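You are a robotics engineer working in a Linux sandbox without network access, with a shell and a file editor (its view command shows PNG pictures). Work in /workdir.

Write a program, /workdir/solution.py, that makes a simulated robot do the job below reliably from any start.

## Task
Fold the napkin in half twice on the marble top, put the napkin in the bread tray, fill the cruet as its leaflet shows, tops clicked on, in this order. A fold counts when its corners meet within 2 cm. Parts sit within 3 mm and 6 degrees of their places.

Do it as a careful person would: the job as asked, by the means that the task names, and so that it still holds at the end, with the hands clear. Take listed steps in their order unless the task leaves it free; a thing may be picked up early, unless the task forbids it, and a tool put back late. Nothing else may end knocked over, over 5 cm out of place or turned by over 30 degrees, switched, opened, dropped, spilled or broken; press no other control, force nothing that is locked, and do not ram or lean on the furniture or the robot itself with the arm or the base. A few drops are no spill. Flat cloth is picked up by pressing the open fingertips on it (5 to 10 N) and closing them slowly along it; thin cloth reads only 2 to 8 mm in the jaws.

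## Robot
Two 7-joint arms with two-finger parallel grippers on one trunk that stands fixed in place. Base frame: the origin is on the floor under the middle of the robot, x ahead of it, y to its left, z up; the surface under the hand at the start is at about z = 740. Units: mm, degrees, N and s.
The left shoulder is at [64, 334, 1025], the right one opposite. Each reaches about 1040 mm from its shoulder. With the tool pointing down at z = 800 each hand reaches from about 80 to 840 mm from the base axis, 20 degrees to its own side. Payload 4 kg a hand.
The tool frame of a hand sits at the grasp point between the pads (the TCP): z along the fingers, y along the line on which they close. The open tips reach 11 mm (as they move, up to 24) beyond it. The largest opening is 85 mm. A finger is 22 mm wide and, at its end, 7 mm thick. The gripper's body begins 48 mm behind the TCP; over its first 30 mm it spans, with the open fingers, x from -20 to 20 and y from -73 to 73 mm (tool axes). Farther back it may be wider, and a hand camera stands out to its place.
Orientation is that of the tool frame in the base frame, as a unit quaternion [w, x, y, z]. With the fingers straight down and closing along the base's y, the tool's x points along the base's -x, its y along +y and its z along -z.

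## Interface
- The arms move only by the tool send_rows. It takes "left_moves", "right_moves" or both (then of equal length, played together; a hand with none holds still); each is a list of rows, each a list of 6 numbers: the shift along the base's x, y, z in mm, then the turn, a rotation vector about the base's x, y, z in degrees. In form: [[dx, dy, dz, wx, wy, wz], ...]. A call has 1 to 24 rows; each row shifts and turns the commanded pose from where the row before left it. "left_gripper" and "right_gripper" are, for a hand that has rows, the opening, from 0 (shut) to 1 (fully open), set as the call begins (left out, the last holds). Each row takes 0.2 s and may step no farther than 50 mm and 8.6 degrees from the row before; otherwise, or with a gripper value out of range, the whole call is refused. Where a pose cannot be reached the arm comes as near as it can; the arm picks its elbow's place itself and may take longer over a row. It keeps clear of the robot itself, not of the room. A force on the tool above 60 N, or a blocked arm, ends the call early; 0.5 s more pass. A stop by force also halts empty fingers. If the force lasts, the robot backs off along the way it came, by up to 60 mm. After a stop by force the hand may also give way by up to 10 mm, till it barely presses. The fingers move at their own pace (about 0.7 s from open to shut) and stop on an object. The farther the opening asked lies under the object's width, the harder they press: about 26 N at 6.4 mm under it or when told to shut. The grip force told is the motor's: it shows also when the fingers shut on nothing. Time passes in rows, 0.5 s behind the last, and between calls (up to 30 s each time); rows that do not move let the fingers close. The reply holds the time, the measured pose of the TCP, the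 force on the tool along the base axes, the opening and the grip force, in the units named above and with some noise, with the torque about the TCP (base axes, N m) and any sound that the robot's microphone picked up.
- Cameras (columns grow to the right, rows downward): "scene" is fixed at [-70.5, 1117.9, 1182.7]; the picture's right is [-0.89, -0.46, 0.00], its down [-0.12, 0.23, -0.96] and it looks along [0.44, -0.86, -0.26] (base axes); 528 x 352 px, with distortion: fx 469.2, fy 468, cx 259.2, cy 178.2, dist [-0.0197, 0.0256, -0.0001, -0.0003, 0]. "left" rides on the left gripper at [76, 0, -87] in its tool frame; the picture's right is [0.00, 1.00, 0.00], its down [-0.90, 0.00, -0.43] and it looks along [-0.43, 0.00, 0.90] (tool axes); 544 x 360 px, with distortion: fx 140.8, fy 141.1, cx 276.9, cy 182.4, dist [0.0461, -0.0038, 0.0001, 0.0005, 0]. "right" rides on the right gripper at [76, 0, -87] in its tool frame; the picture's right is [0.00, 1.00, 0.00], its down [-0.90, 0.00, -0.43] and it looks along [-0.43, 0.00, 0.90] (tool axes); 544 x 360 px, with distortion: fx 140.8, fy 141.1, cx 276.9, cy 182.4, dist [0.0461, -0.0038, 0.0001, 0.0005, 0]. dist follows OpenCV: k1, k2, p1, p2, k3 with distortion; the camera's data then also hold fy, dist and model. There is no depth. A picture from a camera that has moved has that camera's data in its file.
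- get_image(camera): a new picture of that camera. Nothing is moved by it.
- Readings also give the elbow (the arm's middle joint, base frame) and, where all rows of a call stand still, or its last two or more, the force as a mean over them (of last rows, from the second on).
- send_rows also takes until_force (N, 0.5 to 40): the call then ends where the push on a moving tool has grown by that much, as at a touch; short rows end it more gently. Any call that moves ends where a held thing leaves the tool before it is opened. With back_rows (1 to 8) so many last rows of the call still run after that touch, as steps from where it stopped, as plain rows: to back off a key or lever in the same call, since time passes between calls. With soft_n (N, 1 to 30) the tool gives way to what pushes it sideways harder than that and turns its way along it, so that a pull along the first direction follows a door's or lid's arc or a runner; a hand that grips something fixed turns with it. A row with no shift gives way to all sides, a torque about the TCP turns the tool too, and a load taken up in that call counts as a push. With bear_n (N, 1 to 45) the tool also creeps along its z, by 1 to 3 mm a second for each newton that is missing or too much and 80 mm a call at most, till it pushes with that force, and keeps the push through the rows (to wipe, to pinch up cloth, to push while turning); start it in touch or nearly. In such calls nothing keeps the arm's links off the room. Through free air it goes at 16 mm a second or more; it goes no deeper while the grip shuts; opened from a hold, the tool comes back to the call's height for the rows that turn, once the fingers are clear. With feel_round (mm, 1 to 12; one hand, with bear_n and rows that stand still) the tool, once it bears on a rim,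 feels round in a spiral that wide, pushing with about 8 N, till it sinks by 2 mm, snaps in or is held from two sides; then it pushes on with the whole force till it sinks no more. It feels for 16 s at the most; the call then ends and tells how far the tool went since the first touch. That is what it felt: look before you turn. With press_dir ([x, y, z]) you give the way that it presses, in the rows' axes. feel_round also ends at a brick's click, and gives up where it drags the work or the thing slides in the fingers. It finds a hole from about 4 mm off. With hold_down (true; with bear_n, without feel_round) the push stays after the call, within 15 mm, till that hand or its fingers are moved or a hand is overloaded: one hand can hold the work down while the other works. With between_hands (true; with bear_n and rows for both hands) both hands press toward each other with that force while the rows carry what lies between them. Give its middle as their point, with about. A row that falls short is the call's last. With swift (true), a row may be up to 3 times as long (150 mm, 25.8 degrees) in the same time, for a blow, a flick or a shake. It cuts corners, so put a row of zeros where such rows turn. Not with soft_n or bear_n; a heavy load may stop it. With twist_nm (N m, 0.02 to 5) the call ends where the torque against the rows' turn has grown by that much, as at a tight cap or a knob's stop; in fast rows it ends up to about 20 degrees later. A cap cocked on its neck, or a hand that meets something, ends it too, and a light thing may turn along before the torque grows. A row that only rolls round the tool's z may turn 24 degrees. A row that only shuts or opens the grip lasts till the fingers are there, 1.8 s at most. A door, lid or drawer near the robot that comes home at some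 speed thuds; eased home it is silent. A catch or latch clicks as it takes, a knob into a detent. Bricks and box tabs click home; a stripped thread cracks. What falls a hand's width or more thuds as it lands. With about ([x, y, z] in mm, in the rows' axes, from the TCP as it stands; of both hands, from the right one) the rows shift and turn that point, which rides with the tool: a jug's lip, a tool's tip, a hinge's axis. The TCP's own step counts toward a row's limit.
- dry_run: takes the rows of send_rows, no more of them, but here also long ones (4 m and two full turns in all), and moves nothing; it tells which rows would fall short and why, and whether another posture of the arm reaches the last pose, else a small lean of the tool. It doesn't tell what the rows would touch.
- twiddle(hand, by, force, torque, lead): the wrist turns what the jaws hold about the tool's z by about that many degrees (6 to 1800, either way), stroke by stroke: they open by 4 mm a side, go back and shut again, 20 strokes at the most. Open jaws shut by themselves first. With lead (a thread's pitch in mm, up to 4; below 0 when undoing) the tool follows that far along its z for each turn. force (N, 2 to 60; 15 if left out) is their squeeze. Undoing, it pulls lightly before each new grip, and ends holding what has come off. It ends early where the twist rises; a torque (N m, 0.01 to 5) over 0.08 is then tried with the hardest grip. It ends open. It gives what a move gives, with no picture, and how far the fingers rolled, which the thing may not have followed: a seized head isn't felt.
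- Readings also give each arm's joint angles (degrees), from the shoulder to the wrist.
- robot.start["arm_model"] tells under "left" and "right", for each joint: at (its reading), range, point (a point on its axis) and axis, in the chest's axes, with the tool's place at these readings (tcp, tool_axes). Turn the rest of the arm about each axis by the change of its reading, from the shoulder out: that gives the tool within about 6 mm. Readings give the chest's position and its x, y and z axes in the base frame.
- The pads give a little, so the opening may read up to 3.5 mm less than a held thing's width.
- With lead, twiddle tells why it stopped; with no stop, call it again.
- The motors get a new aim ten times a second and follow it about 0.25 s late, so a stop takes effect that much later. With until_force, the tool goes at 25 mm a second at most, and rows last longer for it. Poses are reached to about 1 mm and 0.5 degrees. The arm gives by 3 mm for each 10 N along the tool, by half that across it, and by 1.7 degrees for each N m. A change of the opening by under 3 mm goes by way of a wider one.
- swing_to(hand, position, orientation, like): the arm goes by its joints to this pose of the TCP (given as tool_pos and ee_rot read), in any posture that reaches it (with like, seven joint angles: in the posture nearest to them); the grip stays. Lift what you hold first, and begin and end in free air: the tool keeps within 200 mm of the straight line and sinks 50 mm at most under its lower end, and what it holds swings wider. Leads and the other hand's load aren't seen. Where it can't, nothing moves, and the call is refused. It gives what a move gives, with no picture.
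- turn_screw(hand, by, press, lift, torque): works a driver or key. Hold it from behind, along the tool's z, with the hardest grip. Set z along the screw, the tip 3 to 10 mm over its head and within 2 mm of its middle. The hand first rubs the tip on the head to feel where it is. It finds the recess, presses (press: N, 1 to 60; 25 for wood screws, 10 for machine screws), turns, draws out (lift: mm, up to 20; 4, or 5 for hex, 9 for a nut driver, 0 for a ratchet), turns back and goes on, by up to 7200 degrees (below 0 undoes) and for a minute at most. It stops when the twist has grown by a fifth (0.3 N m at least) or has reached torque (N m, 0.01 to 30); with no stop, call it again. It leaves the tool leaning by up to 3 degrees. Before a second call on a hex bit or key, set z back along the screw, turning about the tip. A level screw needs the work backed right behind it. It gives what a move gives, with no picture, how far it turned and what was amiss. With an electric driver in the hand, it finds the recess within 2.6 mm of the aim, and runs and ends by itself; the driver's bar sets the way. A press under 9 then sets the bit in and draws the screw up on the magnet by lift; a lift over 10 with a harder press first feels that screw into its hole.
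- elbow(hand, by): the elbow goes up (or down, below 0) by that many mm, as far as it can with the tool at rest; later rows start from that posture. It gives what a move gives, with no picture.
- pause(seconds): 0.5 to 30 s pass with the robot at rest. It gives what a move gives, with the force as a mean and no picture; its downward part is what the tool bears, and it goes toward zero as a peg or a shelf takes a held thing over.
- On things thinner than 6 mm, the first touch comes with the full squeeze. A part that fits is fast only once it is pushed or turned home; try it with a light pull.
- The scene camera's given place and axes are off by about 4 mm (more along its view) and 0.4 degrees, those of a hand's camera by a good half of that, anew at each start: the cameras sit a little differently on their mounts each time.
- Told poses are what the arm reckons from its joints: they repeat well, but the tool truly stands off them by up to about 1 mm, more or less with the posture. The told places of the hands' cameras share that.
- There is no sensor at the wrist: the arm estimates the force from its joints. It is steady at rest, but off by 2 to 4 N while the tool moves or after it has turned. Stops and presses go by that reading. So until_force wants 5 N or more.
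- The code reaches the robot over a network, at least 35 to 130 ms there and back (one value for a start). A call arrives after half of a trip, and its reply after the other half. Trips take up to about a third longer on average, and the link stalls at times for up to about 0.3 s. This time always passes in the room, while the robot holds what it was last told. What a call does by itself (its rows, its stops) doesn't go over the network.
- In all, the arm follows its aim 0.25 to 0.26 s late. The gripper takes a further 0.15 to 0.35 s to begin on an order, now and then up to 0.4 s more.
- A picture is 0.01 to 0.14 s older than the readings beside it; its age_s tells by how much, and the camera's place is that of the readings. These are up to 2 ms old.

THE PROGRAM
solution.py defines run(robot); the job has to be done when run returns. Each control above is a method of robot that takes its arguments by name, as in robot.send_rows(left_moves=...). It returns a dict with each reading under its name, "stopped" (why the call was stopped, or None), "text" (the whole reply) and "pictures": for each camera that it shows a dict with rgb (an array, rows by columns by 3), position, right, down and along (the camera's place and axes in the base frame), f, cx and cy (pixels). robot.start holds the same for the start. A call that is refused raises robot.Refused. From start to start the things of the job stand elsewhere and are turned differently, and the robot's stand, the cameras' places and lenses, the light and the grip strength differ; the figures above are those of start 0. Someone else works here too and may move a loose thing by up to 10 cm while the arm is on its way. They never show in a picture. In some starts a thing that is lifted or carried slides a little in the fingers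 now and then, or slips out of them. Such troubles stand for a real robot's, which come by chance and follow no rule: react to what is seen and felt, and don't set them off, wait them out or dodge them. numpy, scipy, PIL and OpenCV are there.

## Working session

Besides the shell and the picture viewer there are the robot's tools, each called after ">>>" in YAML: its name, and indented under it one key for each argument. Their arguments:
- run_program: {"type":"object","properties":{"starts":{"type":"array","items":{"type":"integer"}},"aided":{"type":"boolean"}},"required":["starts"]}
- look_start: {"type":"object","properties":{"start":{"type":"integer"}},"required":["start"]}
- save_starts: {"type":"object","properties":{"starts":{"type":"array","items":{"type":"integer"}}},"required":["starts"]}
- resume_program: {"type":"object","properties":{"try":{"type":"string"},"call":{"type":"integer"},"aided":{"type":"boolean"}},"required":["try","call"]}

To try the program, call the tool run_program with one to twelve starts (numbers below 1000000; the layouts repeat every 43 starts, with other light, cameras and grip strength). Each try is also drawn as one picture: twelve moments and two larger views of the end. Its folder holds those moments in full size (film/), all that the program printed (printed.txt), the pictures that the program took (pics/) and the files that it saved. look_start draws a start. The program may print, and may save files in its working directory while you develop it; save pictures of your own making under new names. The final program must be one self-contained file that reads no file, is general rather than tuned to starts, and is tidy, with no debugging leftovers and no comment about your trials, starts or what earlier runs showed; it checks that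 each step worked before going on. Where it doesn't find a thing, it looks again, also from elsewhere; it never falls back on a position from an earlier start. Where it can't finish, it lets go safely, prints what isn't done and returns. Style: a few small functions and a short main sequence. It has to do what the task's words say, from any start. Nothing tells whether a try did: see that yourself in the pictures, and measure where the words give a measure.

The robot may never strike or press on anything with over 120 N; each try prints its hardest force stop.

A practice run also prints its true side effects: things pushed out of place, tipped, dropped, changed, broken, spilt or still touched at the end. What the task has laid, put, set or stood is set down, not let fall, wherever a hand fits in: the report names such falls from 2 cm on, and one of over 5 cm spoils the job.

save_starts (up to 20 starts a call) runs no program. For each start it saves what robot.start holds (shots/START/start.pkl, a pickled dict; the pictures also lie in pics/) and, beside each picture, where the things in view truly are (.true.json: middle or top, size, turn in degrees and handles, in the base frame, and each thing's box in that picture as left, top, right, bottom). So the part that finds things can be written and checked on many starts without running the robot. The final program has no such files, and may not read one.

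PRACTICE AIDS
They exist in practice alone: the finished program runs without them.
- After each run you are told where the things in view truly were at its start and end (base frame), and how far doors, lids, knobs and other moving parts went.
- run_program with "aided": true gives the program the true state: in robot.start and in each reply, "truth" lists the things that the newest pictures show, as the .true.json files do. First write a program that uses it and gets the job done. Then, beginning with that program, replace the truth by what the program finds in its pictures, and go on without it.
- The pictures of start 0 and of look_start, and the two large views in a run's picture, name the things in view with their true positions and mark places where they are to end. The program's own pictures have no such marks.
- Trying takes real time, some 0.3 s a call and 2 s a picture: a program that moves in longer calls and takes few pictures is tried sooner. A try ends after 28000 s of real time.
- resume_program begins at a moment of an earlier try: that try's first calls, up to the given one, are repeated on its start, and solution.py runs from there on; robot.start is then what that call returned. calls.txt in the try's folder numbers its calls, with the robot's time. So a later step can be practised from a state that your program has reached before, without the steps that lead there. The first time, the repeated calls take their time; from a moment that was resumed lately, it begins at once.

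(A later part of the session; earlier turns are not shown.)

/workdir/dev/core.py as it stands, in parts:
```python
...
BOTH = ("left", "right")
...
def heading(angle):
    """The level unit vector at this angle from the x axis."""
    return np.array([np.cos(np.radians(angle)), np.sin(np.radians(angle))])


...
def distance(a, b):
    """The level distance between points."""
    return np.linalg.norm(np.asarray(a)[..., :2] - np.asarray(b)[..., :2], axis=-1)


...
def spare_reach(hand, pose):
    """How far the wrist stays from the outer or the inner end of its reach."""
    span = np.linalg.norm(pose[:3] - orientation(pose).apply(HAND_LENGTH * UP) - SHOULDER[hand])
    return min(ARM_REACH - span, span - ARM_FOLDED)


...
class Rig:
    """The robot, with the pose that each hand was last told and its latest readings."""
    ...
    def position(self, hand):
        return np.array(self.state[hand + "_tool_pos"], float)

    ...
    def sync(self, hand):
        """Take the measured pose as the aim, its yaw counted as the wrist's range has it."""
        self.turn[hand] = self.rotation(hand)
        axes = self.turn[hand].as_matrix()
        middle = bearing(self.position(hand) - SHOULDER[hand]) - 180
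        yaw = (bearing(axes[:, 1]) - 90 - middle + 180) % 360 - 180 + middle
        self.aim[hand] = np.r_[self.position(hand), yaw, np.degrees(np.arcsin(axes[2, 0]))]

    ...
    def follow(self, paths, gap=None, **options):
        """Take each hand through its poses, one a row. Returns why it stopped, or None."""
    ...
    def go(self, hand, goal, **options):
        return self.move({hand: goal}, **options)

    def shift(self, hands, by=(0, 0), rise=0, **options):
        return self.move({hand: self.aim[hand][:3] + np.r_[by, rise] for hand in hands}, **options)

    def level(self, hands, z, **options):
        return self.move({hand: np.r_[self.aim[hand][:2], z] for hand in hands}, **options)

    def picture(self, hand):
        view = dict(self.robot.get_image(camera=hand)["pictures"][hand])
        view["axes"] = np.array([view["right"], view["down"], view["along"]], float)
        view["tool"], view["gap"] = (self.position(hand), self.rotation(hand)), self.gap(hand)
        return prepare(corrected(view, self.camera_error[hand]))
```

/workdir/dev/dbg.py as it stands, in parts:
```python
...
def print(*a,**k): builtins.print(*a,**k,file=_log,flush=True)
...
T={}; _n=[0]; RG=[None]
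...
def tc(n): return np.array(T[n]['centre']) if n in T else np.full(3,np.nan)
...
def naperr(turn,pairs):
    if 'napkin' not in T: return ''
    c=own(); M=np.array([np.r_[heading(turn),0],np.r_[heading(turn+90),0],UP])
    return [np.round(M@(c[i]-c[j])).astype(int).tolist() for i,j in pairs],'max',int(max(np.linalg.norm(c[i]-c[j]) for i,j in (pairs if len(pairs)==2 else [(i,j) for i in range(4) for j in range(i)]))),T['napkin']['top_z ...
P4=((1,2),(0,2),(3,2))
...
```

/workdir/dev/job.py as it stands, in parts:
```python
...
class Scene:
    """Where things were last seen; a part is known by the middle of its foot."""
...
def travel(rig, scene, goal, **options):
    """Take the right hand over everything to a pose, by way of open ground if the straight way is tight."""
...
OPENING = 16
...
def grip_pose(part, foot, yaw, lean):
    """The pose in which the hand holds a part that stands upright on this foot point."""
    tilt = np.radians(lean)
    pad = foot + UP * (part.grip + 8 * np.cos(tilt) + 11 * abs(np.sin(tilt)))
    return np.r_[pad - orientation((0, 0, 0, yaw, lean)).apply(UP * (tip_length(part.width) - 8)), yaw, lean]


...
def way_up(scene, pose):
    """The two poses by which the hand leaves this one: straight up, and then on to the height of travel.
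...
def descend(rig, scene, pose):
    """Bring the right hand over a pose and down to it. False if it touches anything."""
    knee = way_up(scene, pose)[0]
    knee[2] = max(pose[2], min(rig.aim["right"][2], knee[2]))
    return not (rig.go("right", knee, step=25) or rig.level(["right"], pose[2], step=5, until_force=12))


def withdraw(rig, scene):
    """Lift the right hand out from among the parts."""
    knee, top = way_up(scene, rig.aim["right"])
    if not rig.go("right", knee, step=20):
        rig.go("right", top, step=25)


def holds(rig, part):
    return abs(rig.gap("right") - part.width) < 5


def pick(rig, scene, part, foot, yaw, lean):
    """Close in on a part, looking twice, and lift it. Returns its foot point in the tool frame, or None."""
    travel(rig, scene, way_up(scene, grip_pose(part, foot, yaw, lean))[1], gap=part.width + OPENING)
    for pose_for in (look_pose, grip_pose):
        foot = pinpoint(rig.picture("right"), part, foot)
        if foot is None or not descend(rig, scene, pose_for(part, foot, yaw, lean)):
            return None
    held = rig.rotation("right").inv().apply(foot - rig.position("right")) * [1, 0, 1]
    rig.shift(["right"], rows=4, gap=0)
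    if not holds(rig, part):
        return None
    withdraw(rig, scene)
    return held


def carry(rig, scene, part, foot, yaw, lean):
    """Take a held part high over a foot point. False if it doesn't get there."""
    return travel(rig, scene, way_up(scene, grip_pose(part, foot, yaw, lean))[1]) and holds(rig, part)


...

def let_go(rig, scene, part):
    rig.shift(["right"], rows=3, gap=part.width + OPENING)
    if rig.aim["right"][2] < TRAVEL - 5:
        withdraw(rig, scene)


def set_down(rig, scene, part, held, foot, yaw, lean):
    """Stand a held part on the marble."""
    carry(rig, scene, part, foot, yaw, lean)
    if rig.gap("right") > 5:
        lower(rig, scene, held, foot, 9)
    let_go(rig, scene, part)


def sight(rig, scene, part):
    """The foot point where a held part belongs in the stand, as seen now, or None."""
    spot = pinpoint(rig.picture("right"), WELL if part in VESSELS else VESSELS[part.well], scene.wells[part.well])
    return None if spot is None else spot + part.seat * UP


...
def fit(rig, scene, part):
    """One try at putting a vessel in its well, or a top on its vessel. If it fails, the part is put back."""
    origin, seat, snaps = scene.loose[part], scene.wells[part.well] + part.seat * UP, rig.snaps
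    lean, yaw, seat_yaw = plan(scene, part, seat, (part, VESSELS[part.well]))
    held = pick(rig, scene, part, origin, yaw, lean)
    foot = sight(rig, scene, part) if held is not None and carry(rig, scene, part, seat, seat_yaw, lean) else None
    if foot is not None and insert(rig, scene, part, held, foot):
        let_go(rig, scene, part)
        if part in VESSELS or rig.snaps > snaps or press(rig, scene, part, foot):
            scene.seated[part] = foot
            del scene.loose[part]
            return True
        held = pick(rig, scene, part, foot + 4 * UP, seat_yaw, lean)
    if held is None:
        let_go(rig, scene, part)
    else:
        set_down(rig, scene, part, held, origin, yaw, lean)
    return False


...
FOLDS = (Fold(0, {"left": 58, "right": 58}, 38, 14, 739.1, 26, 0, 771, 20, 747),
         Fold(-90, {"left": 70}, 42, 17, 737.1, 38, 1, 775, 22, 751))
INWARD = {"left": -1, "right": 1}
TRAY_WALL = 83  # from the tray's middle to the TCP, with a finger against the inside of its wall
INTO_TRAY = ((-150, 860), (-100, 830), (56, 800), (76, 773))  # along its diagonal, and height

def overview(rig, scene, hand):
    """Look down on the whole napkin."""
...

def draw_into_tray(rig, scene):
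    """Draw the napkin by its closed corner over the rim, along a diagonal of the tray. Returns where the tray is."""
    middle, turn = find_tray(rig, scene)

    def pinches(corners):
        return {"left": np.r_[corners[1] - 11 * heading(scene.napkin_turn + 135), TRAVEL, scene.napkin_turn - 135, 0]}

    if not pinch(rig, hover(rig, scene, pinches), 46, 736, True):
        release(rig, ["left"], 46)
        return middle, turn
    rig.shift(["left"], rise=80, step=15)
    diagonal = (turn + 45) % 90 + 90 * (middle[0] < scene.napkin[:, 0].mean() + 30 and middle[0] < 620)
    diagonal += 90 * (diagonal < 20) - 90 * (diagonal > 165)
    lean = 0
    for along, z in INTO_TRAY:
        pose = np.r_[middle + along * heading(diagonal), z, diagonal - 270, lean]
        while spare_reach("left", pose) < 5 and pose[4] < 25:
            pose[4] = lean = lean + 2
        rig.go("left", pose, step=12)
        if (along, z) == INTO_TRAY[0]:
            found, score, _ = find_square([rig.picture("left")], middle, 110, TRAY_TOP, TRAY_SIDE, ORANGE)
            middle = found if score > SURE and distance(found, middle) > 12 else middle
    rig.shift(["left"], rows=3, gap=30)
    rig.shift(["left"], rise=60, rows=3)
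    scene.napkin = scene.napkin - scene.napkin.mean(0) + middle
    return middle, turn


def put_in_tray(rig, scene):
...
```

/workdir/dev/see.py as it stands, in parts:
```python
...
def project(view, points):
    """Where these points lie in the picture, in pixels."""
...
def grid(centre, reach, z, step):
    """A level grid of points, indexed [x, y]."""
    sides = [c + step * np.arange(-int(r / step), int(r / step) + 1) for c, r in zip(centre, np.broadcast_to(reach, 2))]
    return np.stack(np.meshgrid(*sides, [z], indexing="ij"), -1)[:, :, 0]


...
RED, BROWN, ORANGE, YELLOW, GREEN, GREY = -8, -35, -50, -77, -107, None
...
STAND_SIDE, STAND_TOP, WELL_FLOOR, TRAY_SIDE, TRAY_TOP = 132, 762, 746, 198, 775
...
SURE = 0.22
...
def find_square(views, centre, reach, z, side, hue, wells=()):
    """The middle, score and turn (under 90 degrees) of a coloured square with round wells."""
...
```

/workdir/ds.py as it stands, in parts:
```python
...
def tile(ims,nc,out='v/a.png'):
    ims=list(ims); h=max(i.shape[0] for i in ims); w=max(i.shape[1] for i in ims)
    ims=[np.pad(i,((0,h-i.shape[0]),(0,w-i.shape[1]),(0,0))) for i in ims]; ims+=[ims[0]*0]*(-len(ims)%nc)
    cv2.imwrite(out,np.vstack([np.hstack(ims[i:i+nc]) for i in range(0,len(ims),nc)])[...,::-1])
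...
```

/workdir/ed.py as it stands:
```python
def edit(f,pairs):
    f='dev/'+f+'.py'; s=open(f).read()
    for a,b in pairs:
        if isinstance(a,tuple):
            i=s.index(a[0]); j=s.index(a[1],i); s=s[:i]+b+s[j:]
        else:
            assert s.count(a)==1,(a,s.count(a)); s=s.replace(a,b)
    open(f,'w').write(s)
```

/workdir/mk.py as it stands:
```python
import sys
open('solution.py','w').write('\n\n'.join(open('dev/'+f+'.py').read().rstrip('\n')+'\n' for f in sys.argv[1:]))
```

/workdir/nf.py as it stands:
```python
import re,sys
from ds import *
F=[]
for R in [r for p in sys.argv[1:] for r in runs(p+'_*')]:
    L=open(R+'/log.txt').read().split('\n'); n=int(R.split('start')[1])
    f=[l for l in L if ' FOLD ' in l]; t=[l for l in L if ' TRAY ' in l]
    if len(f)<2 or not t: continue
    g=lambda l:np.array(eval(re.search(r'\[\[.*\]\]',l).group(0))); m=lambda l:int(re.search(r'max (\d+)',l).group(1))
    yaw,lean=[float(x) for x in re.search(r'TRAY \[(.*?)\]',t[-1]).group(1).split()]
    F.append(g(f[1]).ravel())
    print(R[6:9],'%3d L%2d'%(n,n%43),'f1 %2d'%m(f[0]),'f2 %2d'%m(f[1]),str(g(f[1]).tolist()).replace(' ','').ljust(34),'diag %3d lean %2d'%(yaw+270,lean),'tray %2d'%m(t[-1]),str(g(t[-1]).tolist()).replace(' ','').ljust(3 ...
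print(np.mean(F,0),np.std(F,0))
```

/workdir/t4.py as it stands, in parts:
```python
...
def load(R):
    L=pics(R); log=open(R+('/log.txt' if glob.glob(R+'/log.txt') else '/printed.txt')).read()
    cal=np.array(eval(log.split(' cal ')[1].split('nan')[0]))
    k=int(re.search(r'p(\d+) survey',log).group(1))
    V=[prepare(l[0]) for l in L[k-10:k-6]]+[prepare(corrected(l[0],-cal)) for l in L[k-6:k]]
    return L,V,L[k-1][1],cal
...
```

```bash
cd /workdir && cp dev/job.py dev/job4.py && python3 - <<'E'
from ed import *
edit('job',[
('INTO_TRAY = ((-150, 860), (-100, 830), (56, 800), (76, 773))  # along its diagonal, and height',
 'INTO_TRAY = ((-100, 830), (0, 810), (56, 800), (76, 773))  # along its diagonal, and height'),
('def draw_into_tray(rig, scene):',
'''def tow(rig, spot, z):
    """Draw the hanging napkin to a spot, the left hand turning with the way in which the cloth trails."""
    pose, poses = rig.aim["left"], []
    way = np.r_[spot, z] - pose[:3]
    count = min(int(np.linalg.norm(way) / 11) + 1, 24)
    for _ in range(count):
        turn = np.clip(np.degrees(way[:2] @ heading(pose[3]) / count / 100), -7, 7)
        pose = pose + np.r_[way / count, turn, 2 * (spare_reach("left", pose) < 15 and pose[4] < 25)]
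        poses.append(pose)
    rig.follow({"left": poses})


def draw_into_tray(rig, scene):'''),
(('    lean = 0\n    for along, z in INTO_TRAY','    rig.shift(["left"], rows=3, gap=30)'),
'''    way = heading(diagonal)
    if diagonal < 90:
        tow(rig, middle - 240 * way, 860)
    tow(rig, middle - 150 * way, 850)
    found, score, _ = find_square([rig.picture("left")], middle, 110, TRAY_TOP, TRAY_SIDE, ORANGE)
    if score > SURE and distance(found, middle) > 12:
        middle = found
    for along, z in INTO_TRAY:
        tow(rig, middle + along * way, z)
'''),
('737.1, 38, 1, 775','737.1, 37, 3, 775'),
(('    return not (rig.go("right", knee, step=25) or','\n\ndef withdraw'),
'''    if rig.go("right", knee, step=25):
        return False
    return not rig.level(["right"], pose[2], step=5, until_force=12) or rig.position("right")[2] < pose[2] + 3
'''),
('False if it touches anything."""','False if it is stopped on the way."""'),
])
E
cat > dev/x5.py <<'E'
def run(robot):
    rig=Rig(robot)
    for h in BOTH: rig.sync(h)
    scene=Scene.__new__(Scene); rig.picture('left'); scene.front=T['marble top']['top'][0]-350 if 'marble top' in T else 293; scene.wall=-500
    scene.napkin=np.tile(tc('napkin')[:2],(4,1)); scene.napkin_turn=0
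    overview(rig,scene,'left')
    print('before',naperr(scene.napkin_turn,P4))
    put_in_tray(rig,scene)
E
python3 mk.py core see job dbg x5; python3 nf.py 034 035; sed -n '/^def descend/,/^def withdraw/p' dev/job.py
```

```text
34_   7 L 7 f1  5 f2  7 [[-1,2,1],[-1,-2,4],[-3,1,7]]      diag 105 lean  0 tray  7 [[0,-2,1],[2,-5,3],[4,-1,6]]          [8. 8.]
34_   8 L 8 f1  4 f2 15 [[-1,2,1],[3,-2,5],[1,5,15]]       diag 141 lean  0 tray 10 [[0,-2,0],[4,-3,2],[6,1,7]]           [ 1. 11.]
34_   9 L 9 f1  3 f2 15 [[-2,3,1],[-1,6,4],[3,14,5]]       diag  67 lean  0 tray 10 [[-1,2,1],[-3,6,3],[-3,10,4]]         [  4. -12.]
34_  10 L10 f1  3 f2 13 [[-1,1,1],[-5,-5,2],[-11,3,7]]     diag 127 lean  0 tray  7 [[1,-4,1],[2,-7,2],[2,-1,5]]          [ 1. 13.]
34_  15 L15 f1  2 f2  7 [[-1,2,1],[-1,1,2],[0,5,5]]        diag  55 lean 10 tray  7 [[-1,0,1],[-1,-1,3],[2,5,5]]          [-5.  4.]
34_  19 L19 f1 11 f2 12 [[-3,1,1],[-2,5,1],[3,12,2]]       diag 143 lean  0 tray  6 [[-3,0,0],[-3,3,1],[1,5,2]]           [-3. -2.]
34_  26 L26 f1  5 f2 19 [[-2,2,1],[-1,6,8],[3,15,13]]      diag 127 lean  0 tray 18 [[-1,1,1],[-3,6,8],[3,15,11]]         [-11.  -6.]
35_   7 L 7 f1  4 f2 10 [[-1,1,1],[-2,3,5],[-5,7,6]]       diag 105 lean  0 tray 15 [[0,-1,0],[-4,0,7],[-3,12,6]]         [-9.  2.]
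35_  11 L11 f1  7 f2  5 [[3,-1,1],[0,-3,1],[-2,-2,2]]      diag  33 lean  0 tray 23 [[0,-1,2],[-13,-6,-12],[-16,-11,-11]]  [ -1. -10.]
35_  18 L18 f1  5 f2 14 [[-1,0,1],[-7,-3,2],[-13,2,5]]     diag 109 lean  0 tray 19 [[-2,-1,0],[-13,-2,2],[-18,5,5]]      [-5. -3.]
35_  19 L19 f1  6 f2 12 [[-2,0,1],[-3,0,2],[1,10,8]]       diag  53 lean  0 tray 13 [[-1,0,4],[-4,1,5],[1,7,11]]          [-12.   8.]
35_  26 L26 f1  4 f2 11 [[-1,1,1],[-5,-7,3],[-10,-1,6]]    diag 127 lean  0 tray  6 [[-1,-1,1],[1,-6,2],[0,-1,4]]         [ 4. 11.]
35_  27 L27 f1  4 f2  7 [[-2,1,1],[-2,-3,2],[-2,-3,6]]     diag  31 lean  0 tray 17 [[-1,0,1],[-10,-9,2],[-11,-13,2]]     [  8. -17.]
35_  38 L38 f1  5 f2 11 [[0,1,1],[-5,-8,2],[-11,-2,3]]     diag  51 lean  0 tray 10 [[0,-1,1],[-3,-10,2],[-3,-8,4]]       [14. -7.]
35_  41 L41 f1  6 f2 15 [[-1,2,1],[-3,6,3],[1,13,9]]       diag  47 lean  0 tray  8 [[-1,0,0],[-7,3,3],[-3,5,6]]          [2. 6.]
[-1.1  1.2  1.  -2.3 -0.4  3.1 -3.   5.3  6.6] [1.3 1.  0.  2.4 4.6 1.8 5.5 6.  3.5]
def descend(rig, scene, pose):
    """Bring the right hand over a pose and down to it. False if it is stopped on the way."""
    knee = way_up(scene, pose)[0]
    knee[2] = max(pose[2], min(rig.aim["right"][2], knee[2]))
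    if rig.go("right", knee, step=25):
        return False
    return not rig.level(["right"], pose[2], step=5, until_force=12) or rig.position("right")[2] < pose[2] + 3


def withdraw(rig, scene):
```

```bash
cd /workdir && python3 - <<'E'
from ed import *
edit('job',[
('''    """Take a held part high over a foot point. False if it doesn't get there."""
    return travel(rig, scene, way_up(scene, grip_pose(part, foot, yaw, lean))[1]) and holds(rig, part)
''','''    """Take the hand, with a part, high over a foot point. False if it is stopped."""
    return travel(rig, scene, way_up(scene, grip_pose(part, foot, yaw, lean))[1])
'''),
('''    travel(rig, scene, way_up(scene, grip_pose(part, foot, yaw, lean))[1], gap=part.width + OPENING)
    for pose_for''','''    travel(rig, scene, way_up(scene, grip_pose(part, foot, yaw, lean))[1], gap=part.width + OPENING)
    for pose_for'''),
('''    foot = sight(rig, scene, part) if held is not None and carry(rig, scene, part, seat, seat_yaw, lean) else None
''','''    arrived = held is not None and holds(rig, part) and carry(rig, scene, part, seat, seat_yaw, lean)
    foot = sight(rig, scene, part) if arrived and holds(rig, part) else None
'''),
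('''        let_go(rig, scene, part)
    else:
        set_down(rig, scene, part, held, goal, goal_yaw, lean)
''','''        let_go(rig, scene, part)
    elif holds(rig, part):
        set_down(rig, scene, part, held, goal, goal_yaw, lean)
    else:
        set_down(rig, scene, part, held, scene.loose[part], yaw, lean)
'''),
])
E
python3 mk.py core see job dbg x5
```

```text
(no output)
```

>>> resume_program:
  try: "035_start27"
  call: 88
  aided: true

```text
start 27: the program ran to its end; ended at 208 s after 31 calls; force stops 0; side effects: none; picture: runs/038_start27/film.png
truly, at the start (base frame, mm): napkin middle [565.0, 11.0, 741.0], its own corners [[405.0, 141.0, 741.0], [427.0, -141.0, 741.0], [725.0, -127.0, 741.0], [701.0, 170.0, 741.0]], 99% lying open; marble top top [643.0, -15.0, 740.0], turned -90.0 degrees; tray top [642.0, 347.0, 745.0], turned -103.0 degrees; cruet stand middle [631.0, -239.0, 751.0], turned 175.0 degrees; oil bottle middle [365.0, -381.0, 791.0], turned 36.0 degrees; salt shaker middle [459.0, -200.0, 775.0], turned 14.0 degrees; chilli pot middle [478.0, -328.0, 767.0], turned -37.0 degrees; cheese pot middle [374.0, -452.0, 767.0], turned -42.0 degrees; bottle cap middle [382.0, -171.0, 748.0], turned -49.0 degrees; shaker top middle [372.0, -264.0, 749.0], turned 127.0 degrees; chilli pot lid middle [710.0, -360.0, 747.0], turned -180.0 degrees; cheese pot lid middle [615.0, -431.0, 747.0], turned 50.0 degrees; bread tray middle [642.0, 347.0, 757.0], turned -103.0 degrees
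truly, at the end (base frame, mm): napkin middle [651.0, 336.0, 748.0], its own corners [[577.0, 270.0, 747.0], [581.0, 268.0, 747.0], [581.0, 267.0, 746.0], [578.0, 269.0, 748.0]], 25% lying open; marble top top [643.0, -15.0, 740.0], turned -90.0 degrees; tray top [642.0, 347.0, 745.0], turned -103.0 degrees; cruet stand middle [631.0, -239.0, 751.0], turned 175.0 degrees; oil bottle middle [365.0, -381.0, 791.0], turned 36.0 degrees; salt shaker middle [459.0, -200.0, 775.0], turned 14.0 degrees; chilli pot middle [478.0, -328.0, 767.0], turned -37.0 degrees; cheese pot middle [374.0, -452.0, 767.0], turned -42.0 degrees; bottle cap middle [382.0, -171.0, 748.0], turned -49.0 degrees; shaker top middle [372.0, -264.0, 749.0], turned 127.0 degrees; chilli pot lid middle [710.0, -360.0, 747.0], turned -180.0 degrees; cheese pot lid middle [615.0, -431.0, 747.0], turned 50.0 degrees; bread tray middle [642.0, 347.0, 757.0], turned -103.0 degrees; label middle [588.0, 548.0, 816.0], turned -90.0 degrees; label feeder middle [641.0, 548.0, 777.0], turned -90.0 degrees; mailer right inner wall middle [455.0, 624.0, 741.0], turned to 0.0 degrees (shut 90.0, open 0.0)
truly, parts that move: mailer right inner wall turns from 90 (shut) to 0 (open) degrees: 0 at the start, 0 to 0 on the way, 0 at the end; mailer right lid wing turns from 90 (shut) to 0 (open) degrees: 0 at the start, 0 to 0 on the way, 0 at the end
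```

>>> resume_program:
  try: "035_start18"
  call: 166
  aided: true

```text
start 18: the program ran to its end; ended at 316 s after 28 calls; force stops 0; side effects: none; picture: runs/039_start18/film.png
truly, at the start (base frame, mm): napkin middle [508.0, -15.0, 741.0], its own corners [[355.0, 122.0, 741.0], [364.0, -161.0, 741.0], [661.0, -159.0, 741.0], [651.0, 138.0, 741.0]], 100% lying open; marble top top [593.0, -65.0, 740.0], turned -90.0 degrees; tray top [469.0, 260.0, 745.0], turned -115.0 degrees; cruet stand middle [576.0, -332.0, 751.0], turned -89.0 degrees; oil bottle middle [655.0, -215.0, 791.0], turned 61.0 degrees; salt shaker middle [428.0, -246.0, 775.0], turned 160.0 degrees; chilli pot middle [522.0, -216.0, 767.0], turned -163.0 degrees; cheese pot middle [449.0, -446.0, 767.0], turned -169.0 degrees; bottle cap middle [372.0, -444.0, 748.0], turned 6.0 degrees; shaker top middle [308.0, -335.0, 749.0], turned -108.0 degrees; chilli pot lid middle [301.0, -431.0, 747.0], turned 34.0 degrees; cheese pot lid middle [558.0, -461.0, 747.0], turned -40.0 degrees; bread tray middle [469.0, 260.0, 757.0], turned -115.0 degrees
truly, at the end (base frame, mm): napkin middle [474.0, 290.0, 748.0], its own corners [[479.0, 191.0, 747.0], [483.0, 189.0, 747.0], [483.0, 190.0, 746.0], [479.0, 197.0, 751.0]], 26% lying open; marble top top [593.0, -65.0, 740.0], turned -90.0 degrees; tray top [483.0, 293.0, 745.0], turned -116.0 degrees; cruet stand middle [576.0, -332.0, 751.0], turned -89.0 degrees; oil bottle middle [650.0, -465.0, 791.0], turned 57.0 degrees; salt shaker middle [428.0, -246.0, 775.0], turned 160.0 degrees; chilli pot middle [411.0, -344.0, 767.0], turned -163.0 degrees; cheese pot middle [449.0, -446.0, 767.0],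 turned -169.0 degrees; bottle cap middle [372.0, -444.0, 748.0], turned 6.0 degrees; shaker top middle [308.0, -335.0, 749.0], turned -108.0 degrees; chilli pot lid middle [301.0, -431.0, 747.0], turned 34.0 degrees; cheese pot lid middle [558.0, -461.0, 747.0], turned -40.0 degrees; bread tray middle [483.0, 293.0, 757.0], turned -116.0 degrees; label middle [538.0, 498.0, 816.0], turned -90.0 degrees; label feeder middle [591.0, 498.0, 777.0], turned -90.0 degrees; mailer right inner wall middle [406.0, 574.0, 741.0], turned to 0.0 degrees (shut 90.0, open 0.0)
truly, parts that move: mailer right inner wall turns from 90 (shut) to 0 (open) degrees: 0 at the start, 0 to 0 on the way, 0 at the end
```

>>> resume_program:
  try: "035_start38"
  call: 157
  aided: true

```text
start 38: the program ran to its end; ended at 292 s after 31 calls; force stops 0; side effects: none; picture: runs/040_start38/film.png
truly, at the start (base frame, mm): napkin middle [622.0, -30.0, 741.0], its own corners [[461.0, 98.0, 741.0], [486.0, -183.0, 741.0], [783.0, -165.0, 741.0], [756.0, 132.0, 741.0]], 100% lying open; marble top top [693.0, -65.0, 740.0], turned -90.0 degrees; tray top [661.0, 311.0, 745.0], turned -84.0 degrees; cruet stand middle [665.0, -358.0, 751.0], turned -96.0 degrees; oil bottle middle [480.0, -294.0, 791.0], turned -98.0 degrees; salt shaker middle [691.0, -232.0, 775.0], turned 58.0 degrees; chilli pot middle [666.0, -473.0, 767.0], turned -83.0 degrees; cheese pot middle [515.0, -393.0, 767.0], turned 121.0 degrees; bottle cap middle [487.0, -450.0, 748.0], turned 180.0 degrees; shaker top middle [424.0, -406.0, 749.0], turned 103.0 degrees; chilli pot lid middle [400.0, -195.0, 747.0], turned -128.0 degrees; cheese pot lid middle [386.0, -506.0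, 747.0], turned 1.0 degrees; bread tray middle [661.0, 311.0, 757.0], turned -84.0 degrees
truly, at the end (base frame, mm): napkin middle [676.0, 301.0, 748.0], its own corners [[627.0, 213.0, 748.0], [634.0, 213.0, 747.0], [636.0, 213.0, 746.0], [630.0, 215.0, 749.0]], 26% lying open; marble top top [693.0, -65.0, 740.0], turned -90.0 degrees; tray top [661.0, 311.0, 745.0], turned -84.0 degrees; cruet stand middle [665.0, -358.0, 751.0], turned -96.0 degrees; oil bottle middle [480.0, -294.0, 791.0], turned -98.0 degrees; salt shaker middle [401.0, -320.0, 775.0], turned 57.0 degrees; chilli pot middle [666.0, -473.0, 767.0], turned -83.0 degrees; cheese pot middle [515.0, -393.0, 767.0], turned 121.0 degrees; shaker top middle [424.0, -406.0, 749.0], turned 103.0 degrees; chilli pot lid middle [400.0, -195.0, 747.0], turned -128.0 degrees; cheese pot lid middle [386.0, -506.0, 747.0], turned 1.0 degrees; bread tray middle [661.0, 311.0, 757.0], turned -84.0 degrees; label middle [638.0, 498.0, 816.0], turned -90.0 degrees; mailer right inner wall middle [506.0, 574.0, 741.0], turned to 0.0 degrees (shut 90.0, open 0.0); label feeder middle [691.0, 498.0, 777.0], turned -90.0 degrees
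truly, parts that move: mailer right inner wall turns from 90 (shut) to 0 (open) degrees: 0 at the start, 0 to 0 on the way, 0 at the end
```

```bash
cd /workdir && cat th.py; for r in 038_start27 039_start18 040_start38; do grep -v TXT runs/$r/log.txt; done; python3 - <<'E'
import pickle,glob,cv2,numpy as np
exec(open('dev/core.py').read()); exec(open('dev/see.py').read())
out=[]
for R in ['038_start27','039_start18','040_start38']:
    v,T,h,c=pickle.load(open(sorted(glob.glob('runs/'+R+'/p*.pkl'))[-1],'rb'))
    P=grid(T['bread tray']['centre'][:2],160,750,0.8)
    out.append(cv2.remap(v['rgb'],project(v,P).astype('f4'),None,cv2.INTER_CUBIC)[::-1,::-1])
cv2.imwrite('v/a.png',np.hstack(out)[...,::-1])
E
```

```text
import sys
from ds import *
use('see')
ims=[]
for R in runs(sys.argv[1]+'_*'):
    L=pics(R); k=[int(l.split()[1][1:]) for l in open(R+'/log.txt') if ' TRAY ' in l]
    if not k: continue
    v,T,h,c=L[min(k[-1]+int(sys.argv[2]),len(L))-1]
    P=grid(T['bread tray']['centre'][:2],145,750,1.0)[::-1,::-1]
    im=show(cv2.remap(v['rgb'],project(v,P).astype('f4'),None,cv2.INTER_CUBIC)); cv2.putText(im,R.split('start')[1]+' %.0f'%T['napkin']['top_z'],(5,20),0,.6,(255,0,0),2); ims.append(im)
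tile(ims,6 if len(ims)>10 else 5)
158 p02 overview left sides [151.8 149.4 146.5 147.8] turn 10.9
before ([[-2, 1, 1], [-3, -3, 2], [-3, -3, 6]], 'max', 7, 758.0, 0.26)
163 p04 tray [-3.  5.] -1.0
180 p05 pinch True [3.6]
189 p06 RELOOK 0.27 [5. 1.]
201 p06 TRAY [-235.4    0. ] [[-1, 0, 1], [-2, -4, 1], [-1, -3, 2]] max 5 766.0 0.25 off [  9. -11.]
205 p07 overview left sides [149.4 150.3 151.2 152.5] turn -2.1
277 p02 overview left sides [148.5 144.  145.5 147. ] turn 0.6
before ([[-1, 0, 1], [-7, -3, 2], [-13, 2, 5]], 'max', 14, 757.0, 0.26)
279 p03 tray [2. 0.] 0.0
294 p04 pinch True [1.9]
299 p05 RELOOK 0.12 [ 12. -12.]
311 p05 TRAY [-164.1    0. ] [[0, -1, 1], [-4, -1, 1], [-7, 4, 5]] max 9 766.0 0.26 off [-9. -3.]
314 p06 overview left sides [148.1 150.  150.3 147.6] turn -40.6
248 p02 overview left sides [150.7 146.4 146.7 147.6] turn 3.4
before ([[0, 1, 1], [-4, -8, 2], [-11, -2, 3]], 'max', 11, 757.0, 0.26)
253 p04 tray [0. 3.] 0.0
267 p05 pinch True [2.4]
274 p06 RELOOK 0.36 [2. 5.]
285 p06 TRAY [-217.    0.] [[0, -2, 1], [-1, -9, 2], [-3, -6, 3]] max 9 768.0 0.26 off [ 15. -10.]
289 p07 overview left sides [150.8 151.3 151.4 154.6] turn 18.1
```

View /workdir/v/a.png

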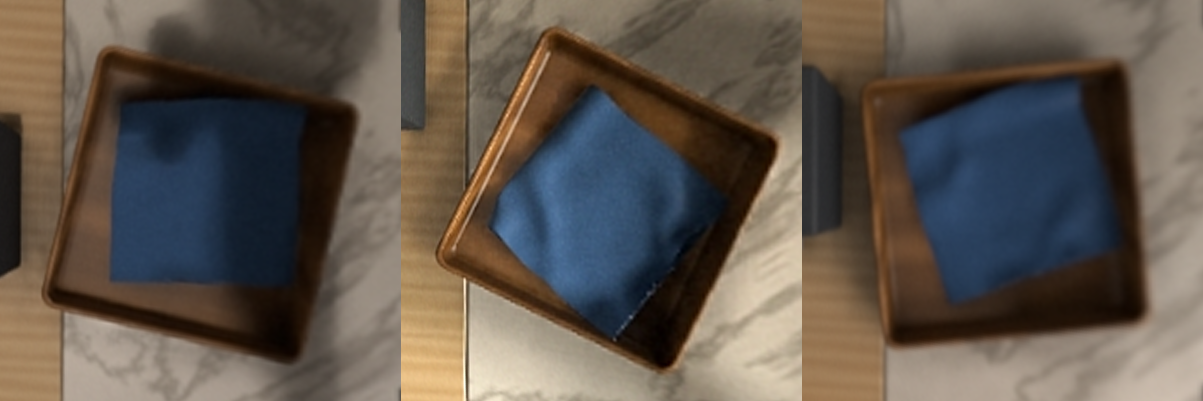

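```bash
cd /workdir && for r in 037_start11 038_start27 039_start18 040_start38; do echo $r; tail -n 12 runs/$r/trace.txt | cut -c1-110 | head -9; done; tail -n 3 runs/037_start11/log.txt
```

```text
037_start11
303.1 send_ l 2 {} [530.6  50.7 766.4] [-122.2    0. ] F [-3.8  2.  10.8] E [ 349  184 1293] J [ 27  50  -4  8
304.4 send_ l 3 {} [530.3  51.2 779.8] [-122.2    0. ] F [-0.1  1.9 -1.8] E [ 344  185 1301] J [ 27  49  -4  8
306.2 send_ l 6 {} [529.3  51.4 859.3] [-122.2    0. ] F [ 0.5  0.4 -2.8] E [ 315  206 1336] J [ 27  42  -6  8
310.1 send_ l 16 {} [478.  211.9 859.1] [-154.    0.] F [ 1.2  0.6 -0.2] E [ 275  315 1386] J [  5  31 -14 104
312.6 send_ l 9 {} [554.  260.  849.3] [-196.7    0. ] F [ 0.  -0.1 -0.6] E [ 328  372 1346] J [ -7  40 -25  9
314.4 send_ l 5 {} [596.2 287.  829.2] [-211.4    0. ] F [ 0.1  1.3 -1.4] E [ 357  397 1314] J [-11  47 -28  8
317.2 send_ l 10 {} [680.  340.9 809. ] [-227.    0.] F [0.2 0.8 0.2] E [ 405  428 1246] J [-14  58 -32  63  3
319.1 send_ l 6 {} [726.7 371.6 799.1] [-231.1    0. ] F [ 0.7  2.6 -0.5] E [ 431  428 1198] J [-13  66 -31  4
320.9 send_ l 4 {} [744.  382.7 772.1] [-232.2    0. ] F [1.2 0.7 0.9] E [ 444  427 1167] J [-13  70 -31  41  
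038_start27
180.3 send_ l 3 {} [497.   17.2 780.5] [-124.1    0. ] F [0.1 1.5 0.3] E [ 333  177 1305] J [ 30  48  -9  85  
182.2 send_ l 6 {} [496.7  17.1 861.5] [-124.1    0. ] F [-1.   1.  -0.1] E [ 303  197 1341] J [ 29  41  -9  8
187.0 send_ l 21 {} [433.2 227.6 861.3] [-159.2    0. ] F [-1.7 -0.4 -0.1] E [ 247  338 1401] J [  0  26 -21 1
189.4 send_ l 9 {} [510.9 273.7 850.1] [-202.3    0. ] F [-0.7  1.3 -0.2] E [ 304  397 1361] J [-13  37 -32 10
191.9 send_ l 5 {} [553.8 300.3 830.3] [-216.8    0. ] F [0.3 0.1 0.5] E [ 335  421 1329] J [-17  44 -34  92  
194.7 send_ l 10 {} [639.2 352.2 810.8] [-231.1    0. ] F [-0.6  0.4  0.2] E [ 381  455 1265] J [-20  55 -36  
196.5 send_ l 6 {} [688.  380.8 800.6] [-234.6    0. ] F [-0.8 -0.1  0.7] E [ 407  458 1225] J [-19  62 -36  5
198.0 send_ l 4 {} [705.1 391.  773.9] [-235.4    0. ] F [-1.8  0.3  1. ] E [ 421  458 1198] J [-18  66 -35  5
199.8 send_ l 3 {'left_gripper': 0.35294117647058826} [705.2 391.4 773.4] [-235.4    0. ] F [-1.7  0.8  0. ] E
039_start18
292.3 send_ l 2 {} [453.8   9.9 766. ] [-134.4    0. ] F [-1.1  2.6 10.6] E [ 325  172 1312] J [ 31  47 -12  9
294.0 send_ l 3 {} [452.6  10.3 780.4] [-134.4    0. ] F [ 0.1 -0.7 -0.8] E [ 317  176 1320] J [ 31  45 -12  9
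295.8 send_ l 6 {} [453.3  10.  860.2] [-134.4    0. ] F [ 1.1  0.2 -1.1] E [ 290  203 1354] J [ 30  38 -15  8
299.3 send_ l 15 {} [533.9 149.9 849.4] [-193.7    0. ] F [ 0.5  0.3 -0.6] E [ 342  324 1336] J [  2  42 -30  
301.9 send_ l 5 {} [517.3 197.4 829.8] [-180.7    0. ] F [ 1.2 -1.5 -0.3] E [ 329  340 1348] J [  0  40 -26  9
304.4 send_ l 10 {} [484.2 292.6 809.1] [-167.9    0. ] F [ 1.1  0.3 -1.2] E [ 305  383 1361] J [-11  37 -23 1
306.4 send_ l 6 {} [466.3 345.2 799.3] [-164.9    0. ] F [ 1.6 -0.8 -0.9] E [ 295  409 1365] J [-17  36 -21 11
307.7 send_ l 4 {} [461.7 362.3 776.3] [-164.1    0. ] F [ 0.8 -1.5 10.1] E [ 306  416 1354] J [-18  38 -19 11
310.5 send_ l 3 {'left_gripper': 0.35294117647058826} [462.  362.5 777. ] [-164.1    0. ] F [ 0.4  0.5 -0.6] E
040_start38
267.3 send_ l 3 {} [512.4 -10.8 779.2] [-131.6    0. ] F [-0.9  0.   0.9] E [ 349  171 1285] J [ 29  51 -13  7
269.0 send_ l 6 {} [513.2 -11.5 859.6] [-131.6    0. ] F [-0.9  0.5  1.4] E [ 323  187 1320] J [ 29  45 -13  7
272.2 send_ l 13 {} [510.  128.2 859.3] [-167.2    0. ] F [ 0.4 -1.4  2.2] E [ 319  294 1354] J [  9  38 -24  
274.7 send_ l 9 {} [566.4 198.9 849.4] [-197.5    0. ] F [-0.6 -0.7  2.1] E [ 353  358 1326] J [ -4  44 -32  8
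276.9 send_ l 5 {} [598.  237.7 829.4] [-206.2    0. ] F [0.8 0.4 2.8] E [ 371  384 1303] J [ -8  49 -33  82  
279.5 send_ l 10 {} [661.1 315.3 808.9] [-214.5    0. ] F [-0.5 -0.4  0.8] E [ 399  425 1255] J [-14  57 -34  
281.4 send_ l 6 {} [696.4 359.2 798.9] [-216.5    0. ] F [-0.3  0.9  0.9] E [ 413  443 1222] J [-16  62 -35  5
282.7 send_ l 4 {} [709.7 374.2 772.5] [-217.    0.] F [-0.6 -1.5  4.6] E [ 425  448 1196] J [-16  66 -35  54 
284.3 send_ l 3 {'left_gripper': 0.35294117647058826} [709.5 374.3 771.7] [-217.    0.] F [0.2 0.5 1.7] E [ 42
done [ 744.7  383.4  833.  -232.2    0. ] dir 39 ([[0, -1, 1], [-5, -1, 2], [-7, 0, 3]], 'max', 7, 762.0)
diag 33 off [ -3. -11.]
328 p14 overview left sides [149.1 152.5 151.1 153.5] turn -7.8
```

```bash
cd /workdir && python3 - <<'E'
from ed import *
edit('job',[
('''    for along, z in INTO_TRAY:
        tow(rig, middle + along * way, z)
''','''    swerve = np.clip((rig.aim["left"][3] + 270 - diagonal) / 4, -10, 10)  # as the cloth cuts the corner
    for along, z in INTO_TRAY:
        tow(rig, middle + along * way + swerve * heading(diagonal + 90), z)
'''),
])
E
python3 mk.py core see job dbg
```

```text
(no output)
```

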